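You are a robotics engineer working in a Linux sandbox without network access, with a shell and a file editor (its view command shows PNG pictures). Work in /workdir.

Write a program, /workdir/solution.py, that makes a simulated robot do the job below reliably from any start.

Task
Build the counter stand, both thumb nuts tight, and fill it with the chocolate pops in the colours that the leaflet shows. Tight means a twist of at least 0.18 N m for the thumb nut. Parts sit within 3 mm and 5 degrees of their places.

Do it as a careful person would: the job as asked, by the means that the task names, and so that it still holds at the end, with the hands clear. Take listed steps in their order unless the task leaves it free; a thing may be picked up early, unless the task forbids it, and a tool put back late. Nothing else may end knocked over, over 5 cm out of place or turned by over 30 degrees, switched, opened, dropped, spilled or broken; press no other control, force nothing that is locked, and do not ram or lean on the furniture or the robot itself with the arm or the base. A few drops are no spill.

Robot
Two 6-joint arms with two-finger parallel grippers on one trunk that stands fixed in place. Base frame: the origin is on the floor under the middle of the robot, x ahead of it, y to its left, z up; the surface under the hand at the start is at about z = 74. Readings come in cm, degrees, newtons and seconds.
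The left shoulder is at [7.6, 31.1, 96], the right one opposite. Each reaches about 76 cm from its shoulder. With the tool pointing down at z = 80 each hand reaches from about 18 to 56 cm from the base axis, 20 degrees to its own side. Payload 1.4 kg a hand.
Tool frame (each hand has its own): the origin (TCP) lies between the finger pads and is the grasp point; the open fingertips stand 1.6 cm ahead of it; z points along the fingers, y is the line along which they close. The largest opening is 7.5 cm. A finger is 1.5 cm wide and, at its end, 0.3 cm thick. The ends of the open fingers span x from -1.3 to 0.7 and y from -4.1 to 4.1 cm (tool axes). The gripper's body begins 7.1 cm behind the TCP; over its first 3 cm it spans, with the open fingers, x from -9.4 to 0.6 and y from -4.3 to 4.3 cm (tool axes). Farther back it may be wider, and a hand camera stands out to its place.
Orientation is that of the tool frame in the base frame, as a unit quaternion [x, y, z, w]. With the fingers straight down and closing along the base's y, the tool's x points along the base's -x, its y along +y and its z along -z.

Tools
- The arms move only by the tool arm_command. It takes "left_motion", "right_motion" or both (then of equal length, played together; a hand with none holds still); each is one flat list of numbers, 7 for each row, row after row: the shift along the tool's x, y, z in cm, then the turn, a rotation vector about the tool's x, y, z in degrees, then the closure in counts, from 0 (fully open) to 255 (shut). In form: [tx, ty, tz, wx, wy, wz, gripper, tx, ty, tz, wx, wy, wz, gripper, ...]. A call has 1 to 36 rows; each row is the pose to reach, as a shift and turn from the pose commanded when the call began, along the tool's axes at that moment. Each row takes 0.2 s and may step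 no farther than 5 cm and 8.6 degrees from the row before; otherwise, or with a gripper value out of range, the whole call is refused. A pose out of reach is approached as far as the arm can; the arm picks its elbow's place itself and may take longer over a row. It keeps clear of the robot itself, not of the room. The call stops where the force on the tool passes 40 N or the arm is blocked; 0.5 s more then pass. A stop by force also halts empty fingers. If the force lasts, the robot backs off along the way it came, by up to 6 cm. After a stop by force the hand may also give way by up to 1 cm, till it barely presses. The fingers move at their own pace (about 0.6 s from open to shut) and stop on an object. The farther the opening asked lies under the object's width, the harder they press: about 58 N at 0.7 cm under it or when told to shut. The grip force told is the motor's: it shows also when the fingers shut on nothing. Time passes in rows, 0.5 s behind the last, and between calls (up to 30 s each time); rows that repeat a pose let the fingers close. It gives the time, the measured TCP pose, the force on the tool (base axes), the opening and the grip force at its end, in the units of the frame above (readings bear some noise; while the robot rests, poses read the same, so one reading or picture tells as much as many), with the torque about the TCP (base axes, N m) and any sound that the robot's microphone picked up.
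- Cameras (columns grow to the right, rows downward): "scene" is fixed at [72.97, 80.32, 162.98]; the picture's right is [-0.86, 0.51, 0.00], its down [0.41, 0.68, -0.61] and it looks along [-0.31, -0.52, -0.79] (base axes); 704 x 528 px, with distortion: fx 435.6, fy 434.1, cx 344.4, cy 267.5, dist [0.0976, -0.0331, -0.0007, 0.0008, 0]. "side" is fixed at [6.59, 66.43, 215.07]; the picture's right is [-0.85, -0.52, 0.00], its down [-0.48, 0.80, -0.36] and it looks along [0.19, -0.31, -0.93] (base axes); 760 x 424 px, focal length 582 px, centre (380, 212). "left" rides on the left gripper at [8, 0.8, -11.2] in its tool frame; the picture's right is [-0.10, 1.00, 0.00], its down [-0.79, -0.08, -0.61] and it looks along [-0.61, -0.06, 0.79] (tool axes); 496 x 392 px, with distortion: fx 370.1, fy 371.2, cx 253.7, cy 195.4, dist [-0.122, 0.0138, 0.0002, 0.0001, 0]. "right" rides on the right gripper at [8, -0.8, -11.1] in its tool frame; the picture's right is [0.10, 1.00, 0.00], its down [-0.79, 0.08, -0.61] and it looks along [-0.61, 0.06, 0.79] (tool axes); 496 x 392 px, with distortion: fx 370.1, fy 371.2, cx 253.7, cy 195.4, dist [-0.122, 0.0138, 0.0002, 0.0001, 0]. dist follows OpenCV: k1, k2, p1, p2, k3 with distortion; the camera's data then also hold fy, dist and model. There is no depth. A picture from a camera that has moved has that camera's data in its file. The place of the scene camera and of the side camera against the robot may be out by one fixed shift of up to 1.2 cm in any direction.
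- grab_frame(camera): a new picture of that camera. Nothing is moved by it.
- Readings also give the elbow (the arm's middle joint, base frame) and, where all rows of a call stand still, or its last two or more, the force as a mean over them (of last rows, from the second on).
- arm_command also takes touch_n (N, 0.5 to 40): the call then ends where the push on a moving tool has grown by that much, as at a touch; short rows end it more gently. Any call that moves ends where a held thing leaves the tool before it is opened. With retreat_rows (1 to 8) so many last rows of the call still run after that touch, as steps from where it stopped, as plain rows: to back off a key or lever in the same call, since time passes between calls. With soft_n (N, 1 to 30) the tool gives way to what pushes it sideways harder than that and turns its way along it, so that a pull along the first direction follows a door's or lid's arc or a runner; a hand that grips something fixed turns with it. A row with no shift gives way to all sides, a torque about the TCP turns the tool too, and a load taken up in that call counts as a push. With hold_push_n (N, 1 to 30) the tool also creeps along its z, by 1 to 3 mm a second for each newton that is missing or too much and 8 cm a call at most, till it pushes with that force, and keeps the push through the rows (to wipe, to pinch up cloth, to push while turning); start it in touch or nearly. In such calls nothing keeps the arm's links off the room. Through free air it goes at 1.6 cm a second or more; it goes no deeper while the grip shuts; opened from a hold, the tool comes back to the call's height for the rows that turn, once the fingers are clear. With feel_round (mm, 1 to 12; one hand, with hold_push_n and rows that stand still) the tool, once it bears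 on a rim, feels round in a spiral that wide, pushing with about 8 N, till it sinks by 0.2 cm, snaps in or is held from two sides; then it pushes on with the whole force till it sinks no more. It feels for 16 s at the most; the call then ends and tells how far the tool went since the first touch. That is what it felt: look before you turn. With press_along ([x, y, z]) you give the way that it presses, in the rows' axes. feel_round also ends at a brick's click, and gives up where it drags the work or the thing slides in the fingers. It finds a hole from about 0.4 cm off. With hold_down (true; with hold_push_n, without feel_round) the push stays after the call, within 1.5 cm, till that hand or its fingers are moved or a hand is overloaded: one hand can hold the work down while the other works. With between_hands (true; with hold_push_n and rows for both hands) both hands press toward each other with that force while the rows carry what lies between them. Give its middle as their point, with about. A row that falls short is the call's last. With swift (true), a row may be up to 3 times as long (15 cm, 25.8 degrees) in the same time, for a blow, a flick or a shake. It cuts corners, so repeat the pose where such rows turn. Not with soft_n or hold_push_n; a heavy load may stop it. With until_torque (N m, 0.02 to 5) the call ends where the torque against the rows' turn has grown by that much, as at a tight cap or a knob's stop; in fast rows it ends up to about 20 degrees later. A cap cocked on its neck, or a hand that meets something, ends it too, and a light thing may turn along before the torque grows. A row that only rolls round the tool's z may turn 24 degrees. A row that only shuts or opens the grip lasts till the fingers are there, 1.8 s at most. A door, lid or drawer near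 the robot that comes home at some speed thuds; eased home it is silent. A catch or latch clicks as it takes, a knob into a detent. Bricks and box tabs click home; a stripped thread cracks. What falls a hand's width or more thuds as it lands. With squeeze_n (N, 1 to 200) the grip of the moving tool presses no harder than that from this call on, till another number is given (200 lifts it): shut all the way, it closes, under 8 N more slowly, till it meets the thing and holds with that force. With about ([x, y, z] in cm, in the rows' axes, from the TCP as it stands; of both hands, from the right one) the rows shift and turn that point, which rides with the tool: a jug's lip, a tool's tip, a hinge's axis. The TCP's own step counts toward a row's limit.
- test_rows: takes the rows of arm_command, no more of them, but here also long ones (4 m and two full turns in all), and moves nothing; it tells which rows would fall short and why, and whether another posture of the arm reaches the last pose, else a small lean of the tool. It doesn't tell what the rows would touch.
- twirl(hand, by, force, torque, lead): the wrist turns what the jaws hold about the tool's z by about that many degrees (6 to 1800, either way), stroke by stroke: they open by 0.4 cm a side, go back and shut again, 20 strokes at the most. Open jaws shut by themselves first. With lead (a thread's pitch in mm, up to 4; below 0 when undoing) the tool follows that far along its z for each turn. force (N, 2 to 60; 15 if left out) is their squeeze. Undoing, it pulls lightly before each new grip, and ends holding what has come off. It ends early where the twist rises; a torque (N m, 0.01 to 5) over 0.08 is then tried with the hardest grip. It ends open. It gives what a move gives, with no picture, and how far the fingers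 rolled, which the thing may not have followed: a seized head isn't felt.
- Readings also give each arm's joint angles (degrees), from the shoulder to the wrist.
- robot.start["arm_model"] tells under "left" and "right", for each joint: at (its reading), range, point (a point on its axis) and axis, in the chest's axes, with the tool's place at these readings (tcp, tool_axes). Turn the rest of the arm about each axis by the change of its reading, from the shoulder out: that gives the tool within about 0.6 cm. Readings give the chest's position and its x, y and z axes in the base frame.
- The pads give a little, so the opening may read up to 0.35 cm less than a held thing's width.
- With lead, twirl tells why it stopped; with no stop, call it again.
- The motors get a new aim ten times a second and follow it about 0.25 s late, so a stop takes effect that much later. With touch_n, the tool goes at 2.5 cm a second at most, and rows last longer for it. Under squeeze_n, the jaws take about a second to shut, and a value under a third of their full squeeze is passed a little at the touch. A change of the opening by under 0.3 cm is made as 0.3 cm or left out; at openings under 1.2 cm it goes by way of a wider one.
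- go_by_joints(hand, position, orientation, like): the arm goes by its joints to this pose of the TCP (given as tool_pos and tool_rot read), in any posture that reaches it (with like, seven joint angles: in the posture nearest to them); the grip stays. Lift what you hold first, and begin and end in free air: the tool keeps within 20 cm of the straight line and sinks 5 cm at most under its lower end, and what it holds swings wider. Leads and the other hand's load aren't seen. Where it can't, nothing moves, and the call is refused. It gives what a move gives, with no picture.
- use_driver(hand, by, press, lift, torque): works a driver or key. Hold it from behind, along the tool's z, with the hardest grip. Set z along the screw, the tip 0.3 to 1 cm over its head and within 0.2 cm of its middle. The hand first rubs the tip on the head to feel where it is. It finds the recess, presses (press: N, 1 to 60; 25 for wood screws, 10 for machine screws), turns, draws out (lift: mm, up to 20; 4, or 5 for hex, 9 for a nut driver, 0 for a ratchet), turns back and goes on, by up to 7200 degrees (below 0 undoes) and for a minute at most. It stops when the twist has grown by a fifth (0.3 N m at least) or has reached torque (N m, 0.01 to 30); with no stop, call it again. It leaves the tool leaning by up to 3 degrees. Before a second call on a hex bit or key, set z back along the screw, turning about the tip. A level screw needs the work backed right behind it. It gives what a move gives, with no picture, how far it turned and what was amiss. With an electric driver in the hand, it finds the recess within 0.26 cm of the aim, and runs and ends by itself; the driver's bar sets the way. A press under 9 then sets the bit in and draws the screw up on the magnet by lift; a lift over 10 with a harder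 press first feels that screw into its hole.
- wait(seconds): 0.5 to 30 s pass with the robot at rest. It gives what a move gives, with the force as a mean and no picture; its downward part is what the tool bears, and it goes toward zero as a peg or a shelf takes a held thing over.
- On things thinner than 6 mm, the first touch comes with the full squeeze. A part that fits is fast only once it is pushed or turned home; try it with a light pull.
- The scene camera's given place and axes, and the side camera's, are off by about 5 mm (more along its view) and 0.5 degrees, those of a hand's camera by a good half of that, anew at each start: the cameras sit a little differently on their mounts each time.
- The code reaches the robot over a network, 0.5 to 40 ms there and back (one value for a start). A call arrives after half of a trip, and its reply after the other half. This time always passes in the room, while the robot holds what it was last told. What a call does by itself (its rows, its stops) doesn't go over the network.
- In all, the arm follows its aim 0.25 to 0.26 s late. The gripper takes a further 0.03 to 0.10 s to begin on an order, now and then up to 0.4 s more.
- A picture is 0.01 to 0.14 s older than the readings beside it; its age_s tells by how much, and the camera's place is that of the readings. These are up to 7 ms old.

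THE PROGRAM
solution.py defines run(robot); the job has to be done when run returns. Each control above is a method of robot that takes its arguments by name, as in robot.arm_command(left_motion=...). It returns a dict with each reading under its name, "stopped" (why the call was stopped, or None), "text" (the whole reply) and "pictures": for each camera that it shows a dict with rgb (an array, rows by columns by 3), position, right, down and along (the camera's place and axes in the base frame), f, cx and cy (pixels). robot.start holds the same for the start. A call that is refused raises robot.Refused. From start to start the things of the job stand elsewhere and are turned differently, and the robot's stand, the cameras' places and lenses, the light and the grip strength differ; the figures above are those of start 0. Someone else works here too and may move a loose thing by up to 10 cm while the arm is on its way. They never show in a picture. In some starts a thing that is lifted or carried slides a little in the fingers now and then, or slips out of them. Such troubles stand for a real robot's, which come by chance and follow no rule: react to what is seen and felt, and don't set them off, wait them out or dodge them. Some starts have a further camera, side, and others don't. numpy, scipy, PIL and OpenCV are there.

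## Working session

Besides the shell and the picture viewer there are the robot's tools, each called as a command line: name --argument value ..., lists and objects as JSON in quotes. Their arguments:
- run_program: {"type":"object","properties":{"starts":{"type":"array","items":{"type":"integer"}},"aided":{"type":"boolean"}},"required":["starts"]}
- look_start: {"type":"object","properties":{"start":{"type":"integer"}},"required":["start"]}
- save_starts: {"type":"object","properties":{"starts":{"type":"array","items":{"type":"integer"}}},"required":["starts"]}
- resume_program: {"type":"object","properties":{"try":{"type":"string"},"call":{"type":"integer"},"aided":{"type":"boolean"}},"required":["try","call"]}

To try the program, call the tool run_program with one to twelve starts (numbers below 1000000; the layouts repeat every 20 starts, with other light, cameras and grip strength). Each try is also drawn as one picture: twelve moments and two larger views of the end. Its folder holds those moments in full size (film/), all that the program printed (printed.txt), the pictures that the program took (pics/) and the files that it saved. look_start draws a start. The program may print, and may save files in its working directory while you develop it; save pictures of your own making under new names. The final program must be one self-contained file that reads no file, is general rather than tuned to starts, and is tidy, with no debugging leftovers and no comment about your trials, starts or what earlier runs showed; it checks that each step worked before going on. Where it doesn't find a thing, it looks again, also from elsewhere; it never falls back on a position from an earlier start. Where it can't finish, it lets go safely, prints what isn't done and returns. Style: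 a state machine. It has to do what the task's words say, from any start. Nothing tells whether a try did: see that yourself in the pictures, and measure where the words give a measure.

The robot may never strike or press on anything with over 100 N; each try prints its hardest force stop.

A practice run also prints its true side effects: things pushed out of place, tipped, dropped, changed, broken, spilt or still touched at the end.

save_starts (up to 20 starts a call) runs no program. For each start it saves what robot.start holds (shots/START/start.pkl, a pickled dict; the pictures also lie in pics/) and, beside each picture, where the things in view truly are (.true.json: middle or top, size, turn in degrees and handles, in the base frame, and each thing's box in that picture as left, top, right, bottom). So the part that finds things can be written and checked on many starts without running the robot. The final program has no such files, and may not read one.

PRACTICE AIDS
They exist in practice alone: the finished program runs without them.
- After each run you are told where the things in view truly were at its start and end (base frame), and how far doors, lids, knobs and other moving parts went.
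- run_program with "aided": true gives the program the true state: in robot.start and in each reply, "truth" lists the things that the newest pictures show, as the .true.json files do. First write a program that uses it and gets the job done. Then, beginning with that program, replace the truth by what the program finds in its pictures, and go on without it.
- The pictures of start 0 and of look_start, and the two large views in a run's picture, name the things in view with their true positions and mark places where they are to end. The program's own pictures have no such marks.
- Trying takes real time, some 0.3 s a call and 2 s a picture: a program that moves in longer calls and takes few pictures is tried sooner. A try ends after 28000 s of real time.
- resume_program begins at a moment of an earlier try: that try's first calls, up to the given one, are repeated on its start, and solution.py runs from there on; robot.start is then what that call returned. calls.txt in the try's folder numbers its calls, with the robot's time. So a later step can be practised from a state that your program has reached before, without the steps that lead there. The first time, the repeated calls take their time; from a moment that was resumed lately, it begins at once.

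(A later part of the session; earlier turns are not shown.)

```bash
cd /workdir; cat src/p5*; cat src/p6*
```

```text
# ------------------------------------------------------------------------------------ planning

# A place for a thing: its pose there, from how high above it the thing is lowered, and the turns
# about its axis with which it may sit there.
Place = namedtuple('Place', 'pose entry spins')
Plan = namedtuple('Plan', 'hand grip width target merit')
Drag = namedtuple('Drag', 'hand first shift')

ANY_SPIN, NO_SPIN = np.arange(0, 360, 10.0), np.zeros(1)
TILTS = np.concatenate([np.arange(-42, 43, 7.0), np.outer([-1, 1], [47, 50, 52, 54, 56, 59, 65]).ravel()])
SPARE_GAP, STROKE_GAP, RELEASE_GAP, BACK_OFF, HOVER = 1.3, 1.1, 0.8, 4.0, 2.0
STROKE_STEP, LEAN, HANDY_REACH = 5.0, 12, 65


def pinches(centres, closings, width, floor, lift, penalty=0.0, pad=(0, 0, 0.7)):
    """Tool poses that pinch at centres along closing directions, at all tilts about these directions.

    The tool rises by up to lift to keep its tips above the floor. Gives poses, widths and penalties.
    """
    centres, y = (np.repeat(v, len(TILTS), 0) for v in np.broadcast_arrays(centres, closings))
    down = unit(y * y[:, 2:] - EZ)
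    z = (rot(y * np.resize(TILTS, len(y))[:, None]) @ down[..., None])[..., 0]
    tools = along(centres, z, np.cross(y, z)) @ pose(p=-np.array(pad))
    tips = np.vstack([finger_corners(side, width + SPARE_GAP)[0] for side in (1, -1)])
    rise = np.maximum(floor - apply(tools, tips)[..., 2].min(1), 0) / -down[:, 2]
    keep = rise <= lift
    return shifted(tools, -down * rise[:, None])[keep], np.full(keep.sum(), width), (penalty + 3 * rise)[keep]


def leaning(directions, angle):
    return np.vstack([unit(directions + sign * np.tan(np.radians(angle)) * EZ) for sign in (1, -1)])


def pop_grips(T):
    ball, axis, around = T[:3, 3], T[:3, 2], heading(ANY_SPIN)
    sets = [pinches(ball, y[np.abs(y @ axis) < 0.66], 2 * BALL, TABLE + 0.3, 0.3, penalty, (0, 0, pad))
            for y, penalty, pad in ((around, 0, 0.7), (leaning(around, 8), 0.5, 0.7), (leaning(around, 15), 6, 1.1))]
    lengthwise = around[np.abs(around @ axis) > 0.7]
    over_stick = unit(lengthwise - 0.3 * np.sign(lengthwise @ axis)[:, None] * EZ)
    sets.append(pinches(ball, over_stick, 2 * BALL, TABLE + 0.27, 0.42, 10, (0, 0, 1.1)))
    across = unit(np.cross(axis, EZ)) * [[1], [-1]] if abs(axis[2]) < 0.9 else around @ T[:3, :3].T
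    for down in (2.8, 3.6, 4.6, 5.6):
        tools, widths, penalties = pinches(ball - down * axis, across, 2 * STICK_RADIUS, TABLE + 0.25, 0.85, 5 + down)
        free = clearance(place_spheres(tools, finger_spheres(2 * STICK_RADIUS)), [globe(ball, BALL)], 0) > 0.3
        sets.append((tools[free], widths[free], penalties[free]))
    return sets


def shelf_grips(T):
    across, slope = heading(ANY_SPIN) @ T[:3, :3].T, abs(T[2, 0])
    floor = max(T[2, 3] - SHELF_THICK / 2 - 2 * slope, TABLE + 0.28)
    edges = unit(across[[0, 18]] * [1, 1, 0.75])
    sets = [pinches(apply(T, [0, y, 0.2]), edges, 4.0, floor, 0.6 + slope, y * y) for y in (0, -1.5, 1.5, -3, 3)]
    return sets + [pinches(apply(T, [0, y, 1.6]), across, 1.4, T[2, 3] + 0.8, 0.4, 12) for y in SHELF_ROW[1:3]]


def round_grips(T, radius, half):
    axis, across = T[:3, 2], heading(ANY_SPIN) @ T[:3, :3].T
    level, centre = across[np.abs(across[:, 2]) < 0.2], T[:3, 3] + (half / 2 - 0.15) * axis * np.round(axis[2])
    floor = max(T[2, 3] - (half if abs(axis[2]) > 0.5 else radius), TABLE) + 0.28
    return [pinches(centre, level, 2 * radius, floor, 0.55),
            pinches(centre, level, 2 * radius, floor, 0.3, 12, (-0.2, 0, 1.35)),
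            pinches(centre, leaning(level, 13), 2 * radius, floor, 0.7, 17, (-0.2, 0, 1.35))]


def grips(thing):
    """The ways to grip a thing: tool poses, gripped widths and penalties."""
    if thing.kind in ROUND:
        sets = round_grips(thing.pose, *ROUND[thing.kind])
    else:
        sets = (shelf_grips if thing.kind == 'shelf' else pop_grips)(thing.pose)
    return [np.concatenate(column) for column in zip(*sets)]


def ease(margin):
    """The merit of a posture with this leeway."""
    return np.where(margin > 1, 10 * np.tanh(margin / 14), -np.inf)


class Planner:
    """Chooses grips, hands and resting places that keep clear of everything, and shuns grips tried in vain."""

    def __init__(self, rig):
        self.rig, self.joints = rig, rig.calibration.joints
        self.tried = []

    def tightness(self, hand, tools, gap, solids, least=0.2):
        """The merit of the clearance that the arm has through each row of tool poses."""
        q = self.joints(hand, tools)[0]
        room = np.empty(len(tools))
        for width in np.unique(gap):
            chosen = np.broadcast_to(gap, room.shape) == width
            room[chosen] = self.rig.room(hand, q[chosen], solids, width, NO_LOAD).min(1)
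        return np.where(room > least, 12 * np.minimum(room, 0.7), -np.inf)

    def takes(self, hand, thing, solids, bold=False):
        """The grips with which a hand can take a thing, as its poses in the tool's frame, widths and merits.

        Bold grips may be poor ones, or graze what is next to the thing.
        """
        tools, widths, penalties = grips(thing)
        for tool in self.tried:
            penalties = penalties + 12 * np.exp(-norm(twist_to(tool, tools) / np.repeat([30, 3], 3)) ** 2)
        ways = np.stack([tools, tools @ pose(p=-1.3 * EZ), tools @ pose(p=-2.6 * EZ), tools @ pose(p=-BACK_OFF * EZ),
                         shifted(tools, 2.5 * EZ)], 1)
        merits = ease(self.joints(hand, ways)[1].min(1)) - penalties
        fit = np.isfinite(merits)
        merits[fit] += self.tightness(hand, ways[fit], widths[fit] + SPARE_GAP, solids + thing.solids, 0.2 - 0.6 * bold)
        fit = np.isfinite(merits) if bold else merits > -16
        return inv(tools[fit]) @ thing.pose, widths[fit], merits[fit]

    def puts(self, hand, held, widths, merits, place, solids, least=0.2):
        """The best plan to put a thing at a place, for its poses in the tool's frame; or None."""
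        targets = place.pose @ pose(rot(vec(0, 0, place.spins)))
        tools = (targets[None] @ inv(held)[:, None]).reshape(-1, 4, 4)
        which, spin = np.divmod(np.arange(len(tools)), len(targets))
        within = (self.joints(hand, tools)[1] > 1) & (np.abs(tools[:, 2, 1]) < 0.7)
        tools, which, spin = tools[within], which[within], spin[within]
        ways = np.stack([tools, tools @ pose(p=-1.7 * EZ), tools @ pose(p=-3.4 * EZ),
                         shifted(tools, place.entry / 2 * EZ), shifted(tools, (place.entry + 2.5) * EZ)], 1)
        totals = merits[which] + 1.5 * ease(self.joints(hand, ways)[1].min(1)) - LEAN * (1 + tools[:, 2, 2])
        order = np.argsort(-totals + RNG.uniform(0, 2, len(totals)))[:np.isfinite(totals).sum()]
        best = None
        for first in range(0, min(len(order), 3000), 150):
            batch = order[first:first + 150]
            if best and best.merit > totals[batch].max() + 6:
                break
            final = totals[batch] + self.tightness(hand, ways[batch], widths[which[batch]] + RELEASE_GAP, solids, least)
            k = batch[final.argmax()]
            if final.max() > (best.merit if best else -np.inf):
                best = Plan(hand, held[which[k]], widths[which[k]], targets[spin[k]], final.max())
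        return best

    def direct(self, thing, place, solids, later=()):
        """The best plan to take a thing and put it at a place in one grip; or None."""
        plans = []
        for hand in HANDS:
            held, widths, merits = self.takes(hand, thing, solids + list(later))
            plans.append(len(held) and self.puts(hand, held, widths, merits, place, solids))
        return max(filter(None, plans), key=lambda plan: plan.merit, default=None)

    def can_take(self, thing, solids):
        return any(len(self.takes(hand, thing, solids)[0]) for hand in HANDS)

    def resting_places(self, kind, spots, solids):
        """Random places at which a small thing could be set down with room all round it."""
        for spot in RNG.permutation(spots):
            if kind in FLAVOURS:
                T = along(spot + BALL * EZ, -lying(RNG.uniform(-1, 1) * RNG.choice([75, 75, 180])))
            else:
                T = pose(p=spot + ROUND[kind][1] * EZ)
            spheres = place_spheres(T, spheres_of(kind))
            if clearance(spheres, solids, 0) > 2.4 and norm((spots - spheres[-1, :3])[:, :2]).min() < 1.5:
                yield Place(T, 0.5, ANY_SPIN)

    def relay(self, holds, kind, place, spots, solids, later):
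        """The best plan to set a thing down where it can be taken to its place, with the solids that stand later.

        The holds are, by hand, the thing's poses in the tool's frame with widths and merits.
        """
        plans = []
        for tried, rest in enumerate(self.resting_places(kind, spots, solids) if kind != 'shelf' else []):
            if tried > 150 or tried > 25 and sum(plan.merit > 0 for plan in plans) > 5:
                break
            firsts = [self.puts(hand, *(column[np.argsort(-hold[2])[:120]] for column in hold), rest, solids)
                      for hand, hold in holds.items() if len(hold[0])]
            first = max(filter(None, firsts), key=lambda plan: plan.merit, default=None)
            if first:
                second = self.direct(Thing(kind, rest.pose), place, solids, later)
                plans.append(first._replace(merit=0.3 * first.merit + (second.merit if second else -60)))
        return max(plans, key=lambda plan: plan.merit, default=None)

    def anywhere(self, hold, spots, solids, count=3000):
        """A place just over the table for a held thing that suits no resting place, about as it lay before; or None."""
        poses = along(np.zeros(3), RNG.normal(-EZ, 0.5, (count, 3)), RNG.normal(size=(count, 3))) @ hold.grip
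        poses[:, :3, 3] = RNG.choice(spots, count)
        own, fingers = spheres_of(hold.kind), place_spheres(inv(hold.grip), finger_spheres(hold.width + RELEASE_GAP))
        spheres = place_spheres(poses, np.vstack([own, fingers]))
        poses = shifted(poses, vec(0, 0, TABLE + 0.3 - (spheres[..., 2] - spheres[..., 3]).min(1)))
        free = (self.joints(hold.hand, poses @ inv(hold.grip))[1] > 10) & (clearance(place_spheres(poses, own), solids, 0) > 3)
        ranked = sorted(poses[free], key=lambda T: 0.2 * T[2, 3] - T[2, :3] @ hold.origin[2, :3])
        places = [Place(T, 0.5, NO_SPIN) for T in ranked[:40]]
        return next((place for place in places if self.puts(hold.hand, *hold.grips, place, solids)), None)

    def drag(self, thing, solids, count=4000):
        """The best stroke of shut fingertips that draws a far thing in, or swings its stick inward; or None."""
        hand = min(HANDS, key=lambda h: norm(shoulder(h) - thing.point))
        if norm((thing.point - shoulder(hand))[:2]) < HANDY_REACH:
            return None
        outward = bearing(thing.point - shoulder(hand))
        if thing.kind in FLAVOURS:
            stick, radius = bearing(-thing.pose[:3, 2]), RNG.uniform(4, 6, (count, 1))
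            swing = np.clip((outward - stick) % 360 - 180, -75, 75)
            if abs(swing) < 15:
                return None
            starts = radius * heading(stick - np.sign(swing) * RNG.uniform(12, 25, count))
            shifts, solids = radius * heading(stick + swing) - starts, solids + thing.solids[:1]
        else:
            starts, shifts = RNG.uniform(0.5, 3, (count, 1)) * heading(outward), np.tile(-6 * heading(outward), (count, 1))
        tilts = heading(RNG.normal(outward - 90, 15, count)) * RNG.uniform(35, 72, (count, 1))
        tools = along(thing.point + starts, -rot(tilts) @ EZ, RNG.normal(size=(count, 3))) @ pose(p=-1.6 * EZ)
        fit = self.joints(hand, tools)[1] > -5
        tools, shifts = shifted(tools[fit], vec(0, 0, [2])), shifts[fit]
        for _ in range(8):
            tools = shifted(tools, vec(0, 0, -clearance(place_spheres(tools, finger_spheres(SHUT)), thing.solids)))
        ways = shifted(tools[:, None], shifts[:, None] * np.array([[0], [0], [0.5], [1], [1]]) + vec(0, 0, [3, 0.3, 0.3, 0.3, 3]))
        merits = ease(self.joints(hand, ways)[1].min(1)) - 12 * apply(tools, 1.6 * EZ)[:, 2]
        fit = np.isfinite(merits)
        merits[fit] += self.tightness(hand, ways[fit], SHUT, solids)
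        return Drag(hand, tools[merits.argmax()], shifts[merits.argmax()]) if np.isfinite(merits).any() else None

    def stroke(self, centre, solids):
        """The hand, the first tool pose and the angle of a long clockwise stroke about a seated nut."""
        tools = pinches(centre + 0.1 * EZ, EY[None], NUT_WIDTH, centre[2] - NUT_HEIGHT / 2 + 0.45, 0.7, pad=(-0.2, 0, 0.9))[0]
        arcs = turned(tools[:, None], vec(0, 0, -np.arange(0, 720, STROKE_STEP)), centre)
        best = (0,)
        for hand in HANDS:
            q, margin = self.joints(hand, arcs)
            free = (margin > 7) & (self.joints(hand, arcs @ pose(p=-BACK_OFF * EZ))[1] > 1)
            free[free] = self.rig.room(hand, q[free], solids, NUT_WIDTH + STROKE_GAP, NO_LOAD) > 0.2
            for arc, runs in zip(arcs, (ndimage.label(row)[0] for row in free)):
                run = arc[runs == 1 + np.bincount(runs, minlength=2)[1:].argmax()]
                span = min((len(run) - 1) * STROKE_STEP, 220)
                merit = span * (1 - angle_between(arc[0, :3, 2], -EZ) / 120)
                best = (merit, hand, run[0], span) if merit > best[0] else best
        if best[0] < 20:
            raise Setback('no hand has room to turn the nut')
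        return best[1:]


# ------------------------------------------------------------------------------------ the scene

class Scene:
    """What is known of the table, and the looking that it takes to know it."""

    def __init__(self, rig):
        self.rig, self.calibration = rig, rig.calibration
        self.leaflet, self.fixtures, self.loose, self.spots = None, [], [], np.zeros((0, 3))
        self.mounted = {}
        self.pictures = []

    @property
    def stand(self):
        return self.calibration.stand

    @property
    def built(self):
        """The things that are on the stand."""
        return [Thing(thing.kind, self.stand @ thing.pose) for thing in self.mounted.values()]

    @property
    def stand_shape(self):
        shape, threads = list(BASE_SHAPE), dict(THREADS)
        for slot, thing in self.mounted.items():
            if slot.kind == 'shelf':
                shape += placed(SHELF_SHAPE, thing.pose)
            if slot.kind == 'nut':
                del threads[slot.y]
        return shape + list(threads.values())

    def solids(self, but=None):
        """All that stands in the way, but for one loose thing or the thing in one slot."""
        things = self.fixtures + [thing for slot, thing in zip(self.mounted, self.built) if slot != but] + self.loose
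        base = solids_of('base', self.stand) if self.calibration.places else []
        return base + [solid for thing in things if thing is not but for solid in thing.solids]

    def unexplored(self):
        """The known solids, and all the room that things not yet found may take."""
        low = [Unknown(*block(flat(60, 20), 60, 100, -60, 12))]
        if self.leaflet is not None:
            return low + self.solids() + [block(self.leaflet @ PAGE @ pose(p=30 * EX), 20, 100, -10, 42)]
        front = self.stand[0, 3] + 14 if self.calibration.places else 50
        return low + [Unknown(*block(flat(front, 20) @ PAGE @ pose(p=40 * EX), 40, 100, -40, 32))]

    def look(self, hand, held=None, roughly=False):
        picture = self.rig.picture(hand)
        if self.calibration.places:
            self.register(picture, held, roughly)
        return picture

    def register(self, picture, held=None, roughly=False):
        """Fits a picture to the stand, which also improves the calibration.

        For work at the stand, held lists what is in the hands; a small part of the stand will do then.
        """
        stand, camera, doubt, free = self.stand, picture.camera, picture.doubt, picture.free
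        sigma = np.sqrt(np.diag(doubt))
        reach = 3 + 14 * norm(sigma[:3]) + 28 * norm(sigma[3:])
        unsure = roughly and reach > 22
        if unsure:
            picture.camera = aim_at_stand(picture, self.stand_shape, stand)
        picture.free = picture.apart_from([thing for thing in self.built if thing.kind != 'shelf'] + (held or []))
        seen, weight, agree = fit_camera(picture, self.stand_shape, stand, min(reach, 22))
        picture.free, count, share = free, agree.sum(), agree.sum() / max(len(agree), 1)
        if unsure:
            ends = picture.sees(apply(stand, grid([-5, 0, 5], [-16, 16], [1]))).reshape(3, 2).any(0).all()
            good = ends and count >= 50 and share > 0.6
        else:
            good = count >= 50 and share > 0.45 or held is not None and share > 0.35 and count >= max(4 / share ** 3, 12)
        if not good:
            picture.camera, picture.doubt = camera, doubt
            return False
        picture.on_stand = inv(stand) @ picture.camera
        self.calibration.add_sight(picture.hand, picture.q, seen, weight)
        picture.camera = self.stand @ picture.on_stand
        return True

    def update(self, pictures):
        """Brings the cameras of pictures in line with the latest calibration."""
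        for p in pictures:
            if p.on_stand is None:
                p.camera, p.doubt = self.calibration.camera(p.hand, p.q), self.calibration.camera_doubt(p.hand, p.q)
            else:
                p.camera = self.stand @ p.on_stand
        return pictures

    def go_to_best(self, hand, postures, merits, solids):
        """Goes to the best of the postures that is free, if there is one."""
        ranked = postures[np.argsort(-merits)[:np.isfinite(merits).sum()]][:600]
        return any(self.rig.reach(hand, q, solids) for q in ranked[self.rig.room(hand, ranked, solids) > 1.5][:40:8])

    def look_from(self, hand, postures, merits, solids, roughly=False):
        if not self.go_to_best(hand, postures, merits, solids):
            raise Setback('no place to look from')
        return self.look(hand, roughly=roughly)

    def share_in_view(self, hand, cameras, points):
        """Which points each camera pose would have in the free part of its picture."""
        lens, local = self.rig.lenses[hand], apply(inv(cameras), points)
        free = open_view(lens, hand, round(self.rig.gap(hand), 1))
        return (sample(free, lens.project(local)) > 0.9) & (local[..., 2] > 5)

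    def measure_fingers(self, hand):
        """Learns from the open fingertips how the camera sits on the hand."""
        self.rig.set_gap(hand, OPEN)
        picture = self.rig.picture(hand)
        picture.camera, picture.doubt = camera_mount(hand), spread(Calibration.SIGMA[19:])
        picture.free, picture.blockers = np.ones_like(picture.free), picture.blockers[:0]
        seen, weight, agree = fit_camera(picture, FINGERTIP_SHAPE, np.eye(4), 20)
        if agree.mean() > 0.45:
            weight = weight @ np.linalg.inv(np.eye(6) + spread([0.1] * 3, [0.05] * 3) @ weight)
            self.calibration.finger_sights[hand].append((twist_to(camera_mount(hand), seen), weight))
        self.rig.set_gap(hand, SHUT)

    def base_views(self, hand, T, near):
        """Postures that look at a base at T, with merits for seeing all of it from above."""
        postures, cameras = self.rig.viewpoints(hand, apply(T, 2 * EZ), near, 48, 40)
        whole = self.share_in_view(hand, cameras, apply(T, grid([-9, 0, 9], [-18, -6, 6, 18], [2]))).mean(1)
        return postures, whole + unit(cameras[:, :3, 3] - T[:3, 3])[:, 2]

    def find_stand(self, hands=HANDS):
        """Looks over the table until a picture shows the base well."""
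        model = self.calibration
        guess = self.stand if model.places else flat(46, 20)
        for attempt in range(12):
            hand = min(hands, key=lambda h: norm(shoulder(h) - guess[:3, 3]))
            postures, merits = self.base_views(hand, guess, 40)
            merits = 10 * merits - effort(self.rig.q(hand), postures)
            picture = self.look_from(hand, postures, merits, self.unexplored(), True)
            if picture.on_stand is not None:
                return
            score, T = match_stand([picture], Overhead([15, -50], [85, 90], 0.5))
            if score > 0.6:
                if model.places and T[:3, 0] @ self.stand[:3, 0] < 0:
                    T = T @ pose(rot(180 * EZ))
                turn = (bearing(T[:3, 0]) - model.places[-1][2] + 180) % 360 - 180 if model.places else bearing(T[:3, 0])
                model.new_place(20, np.array([T[0, 3], T[1, 3], turn + (model.places[-1][2] if model.places else 0)]))
                picture.doubt = picture.doubt + spread([0.1, 0.1, 2], [1, 1, 0.1])
                if self.register(picture, roughly=True):
                    return
                del model.places[-1], model.drifts[-1]
            guess = T if score > 0.3 and attempt % 3 != 2 else flat(*RNG.uniform([36, -15], [54, 55]))
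        raise Setback('the base of the stand was not found')

    def calibrate(self, hand, count=6):
        """Views of the base from postures that differ widely."""
        for _ in range(count + 6):
            done = [s.q for s in self.calibration.sights if s.hand == hand]
            if len(done) >= count:
                return
            postures, merits = self.base_views(hand, self.stand, 27 if len(done) > 1 else 38)
            novelty = np.min([norm((postures - q) * [0, 1, 1, 1, 1, 0.6]) for q in done], 0) if done else 0
            merits = novelty - 14 * effort(self.rig.q(hand), postures) + (50 if len(done) > 1 else 200) * merits
            self.pictures.append(self.look_from(hand, postures, merits, self.unexplored(), True))
        raise Setback('the %s camera could not make out the base' % hand)

    def cells(self):
        """Points all over the part of the table that the arms can reach."""
        cells = grid(np.arange(-22, 31, 3), np.arange(-60, 61, 3), [TABLE + 1.5]) + self.stand[:3, 3] * [1, 1, 0]
        return cells[np.min([norm((cells - shoulder(hand))[:, :2]) for hand in HANDS], 0) < 76]

    def sweep(self, cells, times=2):
        """Takes more pictures until the cells have been seen well so many times."""
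        def shown(hand, cameras):
            lines = cameras[:, None, :3, 3] - cells
            return self.share_in_view(hand, cameras, cells) & (norm(lines) < 58) & (unit(lines)[..., 2] > 0.55)

        solids = self.unexplored()
        need = times - sum((shown(p.hand, p.camera[None])[0] for p in self.pictures), np.zeros(len(cells)))
        for _ in range(30):
            if (need > 0).mean() < 0.01:
                return
            options = []
            for hand in HANDS:
                targets = cells[RNG.choice(np.flatnonzero(need > 0), 1500)]
                postures, cameras = self.rig.viewpoints(hand, targets, 30, 50, 40, 1500)
                free = self.rig.room(hand, postures, solids) > 1.5
                gains = shown(hand, cameras[free]) @ np.clip(need, 0, 2)
                options.append((hand, postures[free], gains / (3 + effort(self.rig.q(hand), postures[free]))))
            hand, postures, merits = max(options, key=lambda option: option[2].max(initial=0))
            if merits.max(initial=0) < 0.002 * len(cells):
                return
            self.pictures.append(self.look_from(hand, postures, merits, solids))
            need -= shown(hand, self.pictures[-1].camera[None])[0]

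    def close_look(self, points, near, solids, hands=HANDS, facing=EZ, earlier=()):
        """A picture of some points from nearby, from about the facing direction and unlike earlier ones."""
        centre, options = points.mean(0), []
        for hand in hands:
            postures, cameras = self.rig.viewpoints(hand, centre, near, 50, 15)
            eyes = cameras[:, :3, 3]
            shown = self.share_in_view(hand, cameras, points) & in_sight(eyes, points, solids)
            novelty = np.min([np.minimum(angle_between(eyes - centre, p.eye - centre), 40) for p in earlier] or [0], 0)
            merits = (60 * shown.mean(1) - norm(eyes - centre) - angle_between(eyes - centre, facing) / 4 + novelty / 2
                      - 2 * effort(self.rig.q(hand), postures))
            options.append((hand, postures, np.where(self.rig.room(hand, postures, self.unexplored()) > 1.5, merits, -np.inf)))
        return self.look_from(*max(options, key=lambda option: option[2].max(initial=-np.inf)), self.unexplored())

    def find_fixtures(self, view):
        """The leaflet and the drying blocks."""
        pictures = self.pictures
        score, T = match_leaflet(pictures, view)
        if score < 0.5:
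            raise Setback('the leaflet was not found')
        showing = nearest_views(pictures, apply(T, 15 * EY), 3) + nearest_views(pictures, apply(T, -15 * EY), 3)
        self.leaflet = fit_thing(showing, SHAPES['leaflet'], T, spread([0.1, 0.1, 2], [1, 1, 0.1]), 12).pose
        self.fixtures = [Thing('leaflet', self.leaflet)] + [thing for thing in self.fixtures if thing.kind == 'rest']
        for T in match_box(pictures, view, lambda p: p.colour('paper'), 4.8, 12.5, 2.6, 3):
            fit = fit_thing(nearest_views(pictures, T[:3, 3]), SHAPES['block'], T, spread([0.1, 0.1, 3], [0.8, 0.8, 0.1]), 10)
            if agreement(fit) > 0.4:
                self.fixtures.append(Thing('block', fit.pose))

    def find_shelf(self, view):
        """The loose shelf, and the rest on which it lies."""
        for T in match_box(self.pictures, view, woodwork, 2, 14.8, 2.2, 2):
            if distance(apply(T, EZ), solids_of('base', self.stand)) > 0:
                fit = fit_thing(nearest_views(self.pictures, T[:3, 3]), SHELF_SHAPE, shifted(T, 1.7 * EZ),
                                spread([2, 6, 3], [0.8, 0.8, 0.5]), 10)
                if agreement(fit) > 0.3:
                    self.loose.append(Thing('shelf', fit.pose))
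                    if not any(thing.kind == 'rest' for thing in self.fixtures):
                        self.fixtures.append(Thing('rest', flat(*fit.pose[:2, 3], bearing(fit.pose[:3, 0]))))
                    return

    def take_stock(self):
        """Makes out everything that lies about from the pictures, and looks closer at what is doubtful."""
        view, self.loose = Overhead(self.stand[:2, 3] - [26, 64], self.stand[:2, 3] + [34, 64]), []
        self.update(self.pictures)
        self.find_fixtures(view)
        if not any(thing.kind == 'shelf' for thing in self.built):
            self.find_shelf(view)
        large = self.solids()
        small = spot(self.pictures, view, large, self.leaflet)
        doubtful = [thing for thing in small if thing.merit < 0.5 or not thing.whole or thing.point[2] > TABLE + 3]
        for thing in doubtful:
            for _ in range(2):
                around = thing.point + 5 * heading(np.arange(0, 360, 60)) * (thing.kind in FLAVOURS) + EZ
                self.pictures.append(self.close_look(around, 22, large, earlier=self.pictures[-1:]))
        self.loose += spot(self.update(self.pictures), view, large, self.leaflet) if doubtful else small
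        self.spots = bare_spots(self.pictures, view)

    def read_leaflet(self):
        """The flavours that the leaflet's view from above shows, for the shelf's sockets and then the base's."""
        dots = DIAGRAM_SCALE * np.vstack([vec(ROW_X, SHELF_ROW, 0), vec(-ROW_X, BASE_ROW, 0)])
        T, pictures, readings = self.leaflet @ DIAGRAM, [], []
        for _ in range(5):
            frame = apply(T, grid([-3.5, 3.5], [-6, 0, 6], [0.5]))
            pictures.append(self.close_look(frame, 20, self.solids(), facing=T[:3, 2], earlier=pictures))
            readings.append(read_dots(pictures[-1], T, dots))
            if readings[-1] and readings.count(readings[-1]) > 1:
                return readings[-1]
        raise Setback('the leaflet could not be read')
```

```bash
cd /workdir; cat src/p4*
```

```text
# ---------------------------------------------------------------------------- room and clearance

# A box or, if round, a cylinder about z, with half sizes and grown by a radius.
Solid = namedtuple('Solid', 'pose half radius round')
FAR = 4.0


class Unknown(Solid):
    """Room that things not yet found may take."""


def block(T, half_x, half_y, low, high):
    return Solid(T @ pose(p=[0, 0, (low + high) / 2]), np.array([half_x, half_y, (high - low) / 2]), 0, False)


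def post(T, x, y, radius, low, high):
    return Solid(T @ pose(p=[x, y, (low + high) / 2]), np.array([radius, radius, (high - low) / 2]), 0, True)


def globe(centre, radius):
    return Solid(pose(p=centre), np.zeros(3), radius, False)


def solids_of(kind, T):
    if kind in FLAVOURS:
        return [globe(T[:3, 3], BALL + 0.05), post(T, 0, 0, STICK_RADIUS, -STICK, 0)]
    if kind in ROUND:
        radius, half = ROUND[kind]
        return [post(T, 0, 0, radius, -half, half)]
    if kind == 'shelf':
        return [block(T, 2, 14.8, -0.5, 0.5)] + [post(T, 0, y, 0.7, 0, 0.5 + SOCKET) for y in SHELF_ROW]
    if kind == 'base':
        return ([block(T, 7, 15, 0, BASE_TOP)] + [post(T, -ROW_X, y, 0.7, 0, BASE_TOP + SOCKET) for y in BASE_ROW]
                + [post(T, ROW_X, y, 0.4, 0, ROD_TOP) for y in (ROD_Y, -ROD_Y)])
    if kind == 'leaflet':
        return [block(T @ PAGE @ pose(p=10 * EX), 10, 21.2, -1, 30)]
    if kind == 'rest':
        return [block(T, 0.6, 9.6, 0, 1.2)] + [block(T @ pose(p=y * EY), 2.5, 0.6, 0, 1.2) for y in (9, -9)]
    return [block(T, 4.8, 12.5, 0, 2.6)]


def spheres_of(kind):
    """Spheres that cover a thing while it is carried, in its own frame."""
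    if kind == 'shelf':
        return np.vstack([grid([-1.1, 1.1], np.linspace(-14, 14, 19), [0], [1.1]), vec(0, SHELF_ROW, 1.5, 1.1)])
    if kind in FLAVOURS:
        return np.vstack([[0, 0, 0, BALL], vec(0, 0, np.linspace(-2, 0.3 - STICK, 6), 0.4)])
    return vec(0, 0, [-1.6, 0, 1.6], 1.45) if kind == 'pillar' else vec(0, 0, [0], 1.55)


class Thing:
    """Something on the table, and how well it was made out. A pop is whole if its stick was seen."""

    def __init__(self, kind, T, merit=1.0):
        self.kind, self.pose, self.merit, self.whole = kind, T, merit, True

    @property
    def point(self):
        return self.pose[:3, 3]

    @property
    def solids(self):
        return solids_of(self.kind, self.pose)

    def level(self):
        """Takes a small thing to lie right on the table, if it was seen about there."""
        height = ROUND[self.kind][int(abs(self.pose[2, 2]) > 0.5)] if self.kind in ROUND else BALL
        if self.kind != 'shelf' and abs(TABLE + height - self.point[2]) < 0.6:
            self.pose = shifted(self.pose, (TABLE + height - self.point[2]) * EZ)


def clearance(spheres, solids, floor=TABLE):
    """The least distance, up to FAR, of each set of spheres (..., n, 4) from the solids and the table."""
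    rows = spheres.reshape(-1, 4)
    least = np.minimum(rows[:, 2] - rows[:, 3] - floor, FAR)
    low, high = rows[:, :3].T - rows[:, 3] - FAR, rows[:, :3].T + rows[:, 3] + FAR
    lowest, highest = low.min(1, initial=np.inf), high.max(1, initial=-np.inf)
    for solid in solids:
        centre, extent = solid.pose[:3, 3], np.abs(solid.pose[:3, :3]) @ solid.half + solid.radius
        if (centre + extent < lowest).any() or (centre - extent > highest).any():
            continue
        near = np.flatnonzero(low[2] < centre[2] + extent[2])
        for axis in (1, 0):
            near = near[(low[axis, near] < centre[axis] + extent[axis]) & (high[axis, near] > centre[axis] - extent[axis])]
        local = np.abs((rows[near, :3] - centre) @ solid.pose[:3, :3])
        out = vec(norm(local[:, :2]), local[:, 2]) - solid.half[1:] if solid.round else local - solid.half
        distance = norm(np.maximum(out, 0)) + np.minimum(out.max(1), 0) - solid.radius - rows[near, 3]
        least[near] = np.minimum(least[near], distance)
    return least.reshape(spheres.shape[:-1]).min(-1)


def distance(point, solids):
    return clearance(np.append(point, 0)[None], solids, 0)


def in_sight(eyes, points, solids, spare=0.2):
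    """Which eyes (n x 3) have a free line to which points (m x 3)."""
    steps = np.array([0.8, 1.3, 1.9, 2.6, 3.4, 4.3, 5.3, 6.4, 7.6, 9, 10.5, 12, 14, 16, 18, 20, 23, 26])
    lines = eyes[:, None] - points
    probes = points[:, None] + unit(lines)[:, :, None] * np.minimum(steps, norm(lines)[..., None])[..., None]
    return clearance(np.concatenate([probes, np.full(probes.shape[:-1] + (1,), spare)], -1), solids, 0) > 0


def place_spheres(T, spheres):
    centres = apply(T, spheres[:, :3])
    return np.concatenate([centres, np.broadcast_to(spheres[:, 3:], centres.shape[:-1] + (1,))], -1)


def finger_spheres(gap):
    rows = [(1.44, 0.16, -0.5, 0.52, 3), (0.8, 0.21, -0.95, 0.5, 3), (0, 0.27, -1.5, 0.45, 4),
            (-1, 0.35, -2.2, 0.4, 4), (-2.2, 0.52, -2.9, 0.2, 4), (-3.6, 0.8, -4.6, -0.1, 4), (-5.9, 1.2, -9.2, -0.4, 6)]
    return np.vstack([vec(np.linspace(back, front, count), side * (gap / 2 + radius), z, radius)
                      for z, radius, back, front, count in rows for side in (1, -1)])


PALM_SPHERES = np.vstack([
    grid(np.linspace(-8.3, -0.5, 4), np.linspace(-3.3, 3.3, 4), [-8.2], [1.4]),
    vec(-4.4, 0, [-11, -14, -17], 3.2), [[-8, 0, -10, 2.2]], vec([0.5, 2.2, 3.9, 5.6], 0, -12, 0.9)])

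# The slab under the shoulders, with the distance that the arms keep from it; the mast; the head.
ROBOT_BODY = [block(flat(-2, 0), 17, 42.6, 6, 12)._replace(radius=2.3), post(flat(-8, 0), 0, 0, 5, 0, 75),
              block(flat(-2, 0), 14, 14, 55, 80)]


def hand_spheres(hand, gap):
    camera = np.append(apply(camera_mount(hand), [0, 0, -1]), 1.8)
    return np.vstack([finger_spheres(gap), PALM_SPHERES, camera])


def link_spheres(hand, q):
    """Spheres over the upper arm (the first four), the forearm and the wrist."""
    frames = joint_frames(hand, q)
    return np.concatenate([
        place_spheres(frames[1], vec(0, 0, [0, 8, 16, 24], 4.8)),
        place_spheres(frames[2], vec([3, 9, 15, 20, 24.5], 0, 6, 4.2)),
        place_spheres(frames[3], vec([4, 7.4, 7.4], 0, [3, 4.5, 0], [3.5, 3.8, 3.5]))], -2)


# ------------------------------------------------------------------------------ driving the arms

OPEN, SHUT, NO_LOAD = 7.5, 0.4, np.zeros((0, 4))
PARKED = {hand: np.array([55.0 * SIDE[hand], -25, 15, 65, 0, 0]) for hand in HANDS}


def closure(gap):
    """The gripper count that leaves this opening."""
    return int(np.clip(round(253 - gap / 0.0301), 0, 255)) if 0 < gap < OPEN else 255 * (gap <= 0)


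def straight(A, B, step=0.5):
    """Poses on the straight way from A to B, both included."""
    twist = twist_to(A, B)
    count = int(max(norm(twist[3:]), norm(twist[:3]) / 3) / step) + 2
    return twisted(A, np.linspace(0, 1, count)[:, None] * twist)


def joint_line(stops, step=2.5):
    parts = [np.linspace(a, b, int(np.abs(b - a).max() / step) + 2)[1:] for a, b in zip(stops, stops[1:])]
    return np.vstack([stops[0]] + parts)


def effort(a, b):
    """About how many seconds it takes from one posture to another."""
    return norm((b - a) * [1.3, 1.2, 1.2, 0.8, 1, 1]) / 45


class Rig:
    """The two arms and their cameras, spoken to in true poses."""

    def __init__(self, robot):
        self.robot, self.reply, self.calibration = robot, robot.start, Calibration()
        self.aim = {hand: self.read_pose(hand) for hand in HANDS}
        self.grip = {hand: closure(self.gap(hand) + 0.1) for hand in HANDS}
        self.load = {hand: NO_LOAD for hand in HANDS}
        self.lenses, self.rested = {}, True

    def read_pose(self, hand):
        return pose(Rotation.from_quat(self.reply[hand + '_tool_rot']).as_matrix(), self.reply[hand + '_tool_pos'])

    def q(self, hand):
        return inverse(hand, self.read_pose(hand))[0]

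    def tool(self, hand):
        return self.calibration.tool(hand, self.q(hand))

    def eye(self, hand):
        return self.calibration.camera(hand, self.q(hand))[:3, 3]

    def posture(self, hand, T):
        return self.calibration.joints(hand, T)[0]

    def gap(self, hand):
        return self.reply[hand + '_finger_gap']

    def grip_force(self, hand):
        return self.reply[hand + '_gripper_force']

    def twist(self, hand):
        """The torque on the tool about the upright."""
        return self.reply[hand + '_moment'][2]

    def spheres(self, hand, q=None, gap=None, load=None):
        """Spheres over an arm and what it holds; by default as it stands now."""
        q = self.q(hand) if q is None else q
        own = [hand_spheres(hand, self.gap(hand) if gap is None else gap), self.load[hand] if load is None else load]
        return np.concatenate([link_spheres(hand, q), place_spheres(self.calibration.tool(hand, q), np.vstack(own))], -2)

    def arm_solids(self, hand, spare=1.5):
        """An arm as an obstacle to the other one."""
        coarse = np.vstack([vec([0, -1.5, -2, -7, -2, -7], [0, 0, 3, 3, -3, -3], [0, -3, -7, -7, -7, -7], 3.5),
                            [[-4.4, 0, -13, 4], [8.5, 0, -12, 2], [3.5, 0, -12, 2]], self.load[hand]])
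        spheres = np.vstack([link_spheres(hand, self.q(hand)), place_spheres(self.tool(hand), coarse)])
        return [globe(s[:3], s[3] + spare) for s in spheres]

    def room(self, hand, q, solids, gap=None, load=None):
        """The clearance of postures from the solids, the robot's body and the own upper arm."""
        if np.size(q) > 9000:
            return np.concatenate([self.room(hand, part, solids, gap, load) for part in np.array_split(q, np.size(q) // 4000)])
        spheres = self.spheres(hand, q, gap, load)
        own = norm(spheres[..., :3, None, :3] - spheres[..., None, 12:, :3]) - 5.5 - spheres[..., None, 12:, 3]
        return np.minimum(clearance(spheres[..., 2:, :], solids + ROBOT_BODY), own.min((-1, -2)))

    def send(self, hand, poses, **options):
        """Plays poses, as the arm reads them, one in each row. Tells whether all were played or a torque ended them."""
        for first in range(0, len(poses), 36):
            batch = poses[first:first + 36]
            steps = inv(self.aim[hand]) @ batch
            rows = np.column_stack([steps[:, :3, 3], rotvec(steps[:, :3, :3]), np.full(len(batch), self.grip[hand])])
            self.reply = self.robot.arm_command(**{hand + '_motion': rows.ravel().tolist()}, **options)
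            self.aim[hand], self.rested = batch[-1], False
            if self.reply['stopped']:
                self.resync(hand)
                if 'torque' in self.reply['stopped']:
                    return False
                raise Setback(self.reply['stopped'].split(';')[0])
        return True

    def follow(self, hand, path, pace=1.0, **options):
        """Moves through a dense path of postures at a share of the top speed, easing in and out."""
        poses = np.concatenate([self.aim[hand][None], forward(hand, path)])
        twists = twist_to(poses[:-1], poses[1:])
        swings = np.abs(np.diff(inverse(hand, poses)[0][:, :4], axis=0)).max(1)
        spans = np.max([norm(twists[:, 3:]) / 4.6, norm(twists[:, :3]) / 8, swings / 7], 0) + 1e-9
        marks = np.append(0, np.cumsum(spans))
        speed = np.ones(1)
        while len(speed) < 2 or speed.sum() * pace < marks[-1]:
            rows = np.arange(len(speed) + 1)
            speed = np.minimum(1, 0.3 * (1 + np.minimum(rows, rows[::-1])))
        wanted = np.cumsum(speed) / speed.sum() * marks[-1]
        at = np.minimum(np.searchsorted(marks, wanted) - 1, len(spans) - 1)
        return self.send(hand, twisted(poses[at], twists[at] * ((wanted - marks[at]) / spans[at])[:, None]), **options)

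    def resync(self, hand):
        """In free air, takes the arm's aim to be where the arm is."""
        self.aim[hand] = self.read_pose(hand)

    def aimed(self, hand):
        """The true pose that the arm is aiming at."""
        return self.calibration.tool(hand, inverse(hand, self.aim[hand])[0])

    def trace(self, hand, poses, pace=0.4, **options):
        return self.follow(hand, self.calibration.joints(hand, poses)[0], pace, **options)

    def slide(self, hand, T, pace=0.4, **options):
        """Moves the aim in a straight line to the true pose T."""
        return self.trace(hand, straight(self.aimed(hand), T)[1:], pace, **options)

    def settle(self, hand, T, points, tolerance, tries=8):
        """In free air, nudges the arm until the given points of the tool lie as they do at T."""
        for attempt in range(tries + 1):
            now = self.tool(hand)
            miss = norm((apply(now, points) - apply(T, points)) * [1, 1, 0.4]).max()
            if miss < tolerance or attempt == tries:
                return miss
            self.resync(hand)
            self.slide(hand, twisted(now, twist_to(now, T) * (1 if attempt == 0 else 0.7)), 0.3)

    def set_gap(self, hand, gap, squeeze=200):
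        self.grip[hand] = closure(gap)
        self.send(hand, self.aim[hand][None], squeeze_n=squeeze)
        return self.gap(hand)

    def route(self, hand, goal, solids):
        """A dense free path of postures from the present one to the goal, short and roomy; or None."""
        start = self.q(hand)
        groups = [[solid for solid in solids if isinstance(solid, Unknown) == unknown] for unknown in (False, True)]
        groups = [(group, self.room(hand, np.array([start, goal]), group)) for group in groups if group]

        def raised(q):
            T = self.calibration.tool(hand, q)
            inward = unit((shoulder(hand) - T[:3, 3]) * [1, 1, 0])
            shifts = np.array([up * EZ + back * inward for up in (4, 9, 16) for back in (0, 4, 10)])
            options, margin = self.calibration.joints(hand, shifted(T, shifts))
            return [[]] + [[option] for option in options[margin > 0]]

        middles = RNG.uniform([-25, -35, -35, 0, -30, -30], [25, 25, 35, 85, 30, 30], (12, 6))
        middles[:, [0, 5]] += (start + goal)[[0, 5]] / 2
        middles = [[]] + [[q] for q in np.clip(middles, JOINT_LOW + 3, JOINT_HIGH - 3)]
        routes = [[start] + a + m + b + [goal] for a in raised(start) for m in middles for b in raised(goal)]
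        lengths = [sum(effort(a, b) + 0.2 for a, b in zip(stops, stops[1:])) for stops in routes]
        tips, known = self.calibration.tool(hand, np.array([start, goal]))[:, :3, 3], {}

        def spare(a, b):
            """The least clearance on a leg, apart from what is owed to the tightness of the ends."""
            key = a.tobytes() + b.tobytes()
            if key not in known:
                path = joint_line([a, b], 1.8)
                away = norm(self.calibration.tool(hand, path)[:, None, :3, 3] - tips)
                rooms = [(self.room(hand, path, group), (ends - 0.15 + 0.2 * away).min(1)) for group, ends in groups]
                known[key] = min(room[room < owed].min(initial=FAR) for room, owed in rooms)
            return known[key]

        best, cheapest = None, np.inf
        for length, stops in sorted(zip(lengths, routes), key=lambda pair: pair[0]):
            least = FAR
            for a, b in zip(stops, stops[1:]):
                if least > 0.7 and length + (FAR - least) ** 2 < cheapest:
                    least = min(least, spare(a, b))
            if least > 0.7 and length + (FAR - least) ** 2 < cheapest:
                best, cheapest = joint_line(stops), length + (FAR - least) ** 2
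        return best

    def reach(self, hand, goal, solids, pace=1.0, apart=2.0):
        """Goes to a posture through free air, if there is a way; the other arm makes room if it is not so far apart."""
        other = OTHER[hand]

        def way(least):
            free = clearance(self.spheres(hand, goal), self.arm_solids(other, least), 0) > 0
            return self.route(hand, goal, solids + self.arm_solids(other)) if free else None

        path = way(apart)
        if path is None:
            if not len(self.load[other]) and effort(self.q(other), PARKED[other]) > 0.2:
                self.go_along(other, self.route(other, PARKED[other], solids + self.arm_solids(hand)))
            path = way(2.0)
        return self.go_along(hand, path, pace)

    def travel(self, hand, goal, solids, pace=1.0):
        """Goes to a posture with room to work, if need be by way of the parked one."""
        if not self.reach(hand, goal, solids, pace, 7):
            if not all(self.reach(hand, q, solids, pace, 7) for q in (PARKED[hand], goal)):
                raise Setback('no free way for the %s arm' % hand)

    def park(self, hand, solids):
        if effort(self.q(hand), PARKED[hand]) > 0.2:
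            self.travel(hand, PARKED[hand], solids)

    def go_along(self, hand, path, pace=1.0):
        if path is None:
            return False
        self.resync(hand)
        return self.follow(hand, path[1:], pace)

    def rest(self):
        """Lets the arms come to rest, if they have just moved."""
        if not self.rested:
            self.reply, self.rested = self.robot.wait(seconds=0.5), True

    def picture(self, hand):
        self.rest()
        data = self.robot.grab_frame(camera=hand)['pictures'][hand]
        lens = self.lenses.setdefault(hand, Lens(data))
        lens.learn_table(data['rgb'])
        q, model = self.q(hand), self.calibration
        picture = Picture(data['rgb'], lens, hand, q, self.gap(hand), model.camera(hand, q), model.camera_doubt(hand, q))
        arm = self.spheres(OTHER[hand], load=NO_LOAD)
        local = apply(inv(picture.camera), arm[:, :3])
        picture.blockers = arm[(np.abs(local[:, :2]) < [0.9, 0.72] * local[:, 2:] + 1.5 * arm[:, 3:] + 1).all(1)]
        return picture

    def viewpoints(self, hand, target, near, far, lowest=25, count=3000):
        """Random postures in which the camera has the target in the free top of its picture."""
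        rise = np.arcsin(RNG.uniform(np.sin(np.radians(lowest)), 1, count))
        back = heading(RNG.uniform(0, 360, count)) * np.cos(rise)[:, None] + EZ * np.sin(rise)[:, None]
        cameras = along(target + back * RNG.uniform(near, far, (count, 1)), -back, RNG.normal(size=(count, 3)))
        cameras = cameras @ pose(rot(vec(RNG.uniform(-17, -11, count), RNG.uniform(-10, 10, count), 0)))
        q, margin = self.calibration.joints(hand, cameras @ inv(self.calibration.lens(hand)))
        easy = (margin > 4) & (np.abs(q[:, 0]) < 78)
        return q[easy], cameras[easy]
```

```bash
cd /workdir; grep -n "^def \|^class " src/p3.py; sed -n 1,125p src/p3.py
```

```text
5:class Overhead:
48:def rectangle(half_x, half_y, rim=1.6):
55:def woodwork(picture):
59:def match_stand(pictures, view, yaws=np.arange(-90, 90, 4)):
71:def aim_at_stand(picture, shape, stand, reach=90):
82:def match_box(pictures, view, paint, half_x, half_y, height, count=1):
94:def match_leaflet(pictures, view):
104:def nearest_views(pictures, point, count=5):
109:def agreement(fit):
115:def filling(picture, piece, T):
123:def likeness(pictures, kind, fit):
133:def find_stick(pictures, ball, flavour, directions):
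153:def seek_ball(picture, flavour, T, doubt, reach):
174:def borne_out(fit, pieces, spare=12):
180:def refit_pop(pictures, flavour, T, doubt, reach, ground=None):
193:def refit(pictures, kind, T, doubt, reach):
202:def shows_stick(picture, flavour, T):
207:def crosswise(eyes, others, point):
213:def fit_pop(pictures, flavour, ball):
230:def blobs(pictures, view):
246:def floor_under(point, solids):
252:def first_guesses(kind, point, floor):
262:def identify(pictures, kinds, point, floor):
273:def before_page(eye, point, leaflet):
280:def spot(pictures, view, solids, leaflet):
306:def bare_spots(pictures, view):
315:def read_dots(picture, T, dots):


# ------------------------------------------------------------------------------ finding things

class Overhead:
    """A grid over a part of the table, onto which pictures are laid as if seen from above."""

    def __init__(self, low, high, step=0.4):
        self.x, self.y, self.step = np.arange(low[0], high[0], step), np.arange(low[1], high[1], step), step

    def points(self, height):
        return vec(self.x[:, None], self.y, TABLE + height)

    def lay(self, pictures, paint, height):
        """The mean of paint(picture) in the plane at that height, and how much each cell was seen."""
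        points = self.points(height).astype(np.float32)
        total, seen = 0, np.zeros(points.shape[:2], np.float32)
        for picture in pictures:
            local = (points - picture.eye.astype(np.float32)) @ picture.camera[:3, :3].astype(np.float32)
            inside = (np.abs(local[..., :2]) < 0.85 * local[..., 2:]).all(-1) & (local[..., 2] < 80)
            uv, weight = np.full(seen.shape + (2,), -9, np.float32), np.zeros_like(seen)
            uv[inside] = picture.lens.project(local[inside])
            weight[inside] = np.minimum(40 / norm(local[inside]), 1.3) ** 2
            weight *= cv2.remap(picture.clear, uv, None, cv2.INTER_NEAREST)
            total = total + np.atleast_3d(cv2.remap(paint(picture), uv, None, cv2.INTER_LINEAR)) * weight[..., None]
            seen += weight
        return total / (seen[..., None] + 1e-3), seen

    def stencil(self, pattern, size, yaw=0.0):
        """A pattern(x, y) on cells of this grid, turned by yaw."""
        steps = np.arange(-int(size / self.step), int(size / self.step) + 1) * self.step
        local = vec(steps[:, None], steps, 0) @ rot(yaw * EZ)
        return pattern(local[..., 0], local[..., 1]).astype(np.float32)

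    def match(self, evidence, pattern, size, yaws):
        """Where a pattern of ones and minus ones fits evidence between -1 and 1 best, and how well."""
        best = (-1, None)
        for yaw in yaws:
            stencil = self.stencil(pattern, size, yaw)
            for sign in (1, -1):
                stencil[sign * stencil > 0] /= 2 * (sign * stencil > 0).sum()
            scores = cv2.filter2D(evidence.astype(np.float32), -1, stencil, borderType=cv2.BORDER_CONSTANT)
            i, j = np.unravel_index(scores.argmax(), scores.shape)
            best = max(best, (scores[i, j], flat(self.x[i], self.y[j], yaw)), key=lambda found: found[0])
        return best


def rectangle(half_x, half_y, rim=1.6):
    def pattern(x, y):
        out = np.maximum(np.abs(x) - half_x, np.abs(y) - half_y)
        return 1.0 * (out < -0.2) - ((out > 0.4) & (out < rim))
    return pattern


def woodwork(picture):
    return np.maximum(picture.colour('wood'), picture.colour('brass'))


def match_stand(pictures, view, yaws=np.arange(-90, 90, 4)):
    """The pose of the stand's base, to about a centimetre, and how well it matches."""
    wood, seen = view.lay(pictures, woodwork, BASE_TOP)
    score, T = view.match((2 * wood[..., 0] - 1) * (seen > 0.1), rectangle(7, 15, 2.5), 20, yaws)

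    def brass_in_front(T):
        strip = apply(T, grid(np.arange(-6.5, -1.5, 0.3), np.arange(-13, 13, 0.3), [BASE_TOP + SOCKET / 2]))
        return sum(sample(p.colour('brass') * p.free, p.project(strip)).sum() for p in pictures)

    return score, max(T, T @ pose(rot(180 * EZ)), key=brass_in_front)


def aim_at_stand(picture, shape, stand, reach=90):
    """The picture's camera, turned so that the stand at the given pose covers the wood that it shows."""
    area = np.zeros(np.add(picture.free.shape, 2 * reach), np.float32)
    for piece in shape:
        if piece.colour == 'wood':
            cv2.fillPoly(area, [(picture.project(outline(piece, stand, picture.eye)[0]) + reach).astype(np.int32)], 1)
    scores = cv2.matchTemplate(area, (2 * woodwork(picture) - 1) * picture.free, cv2.TM_CCORR)
    right, down = np.degrees((reach - np.array(cv2.minMaxLoc(scores)[3])) / picture.lens.focal)
    return picture.camera @ pose(rot([down, -right, 0]))


def match_box(pictures, view, paint, half_x, half_y, height, count=1):
    """The poses, on the table, of up to count boxes whose top has the given paint."""
    colour, seen = view.lay(pictures, paint, height)
    evidence, found = (2 * colour[..., 0] - 1) * (seen > 0.1), []
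    for _ in range(count):
        score, T = view.match(evidence, rectangle(half_x, half_y), half_y + 3, np.arange(-90, 90, 3))
        if score > 0.55:
            found.append(T)
            evidence[(np.abs(apply(inv(T), view.points(0))[..., :2]) < [half_x + 1, half_y + 1]).all(-1)] = -1
    return found


def match_leaflet(pictures, view):
    """The pose of the leaflet, from where its lower edge meets the table, and how well it matches."""
    def edge(x, y):
        page, flank = (x > 0.2) & (np.abs(y) < 20.5), (np.abs(y) > 22) & (np.abs(y) < 29) & (x > -2.5)
        return 1.0 * (page & (x < 1.8)) - ((x < -0.5) & (x > -1.5) & (np.abs(y) < 22) | flank & (x < 1.5))

    paper, seen = view.lay(pictures, lambda p: p.colour('paper'), 0.3)
    return view.match((2 * paper[..., 0] - 1) * (seen > 0.1), edge, 30, np.arange(-45, 45, 2))


def nearest_views(pictures, point, count=5):
    showing = [p for p in pictures if p.sees(point[None])[0]]
    return sorted(showing, key=lambda p: norm(p.eye - point))[:count]


def agreement(fit):
    """The share of the visible outline of a fitted thing's first piece that was found."""
    agreeing, visible = fit.support[:, 0].sum(0)
    return agreeing / (visible + 4)


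def filling(picture, piece, T):
    """The share of a piece's face that has the piece's colour in a picture."""
    centre = apply(T, piece.corners.mean(0))
    face = centre + (outline(piece, T, picture.eye)[0] - centre) * np.array([0.45, 0.75])[:, None, None]
    face = face[picture.sees(face)]
    return sample(picture.colour(piece.colour), picture.project(face)).sum() / (len(face) + 4)


def likeness(pictures, kind, fit):
    """How well outline and colour bear out a fit; pictures in which the thing is covered count less."""
    agreeing, visible = fit.support[:, 0].T
```

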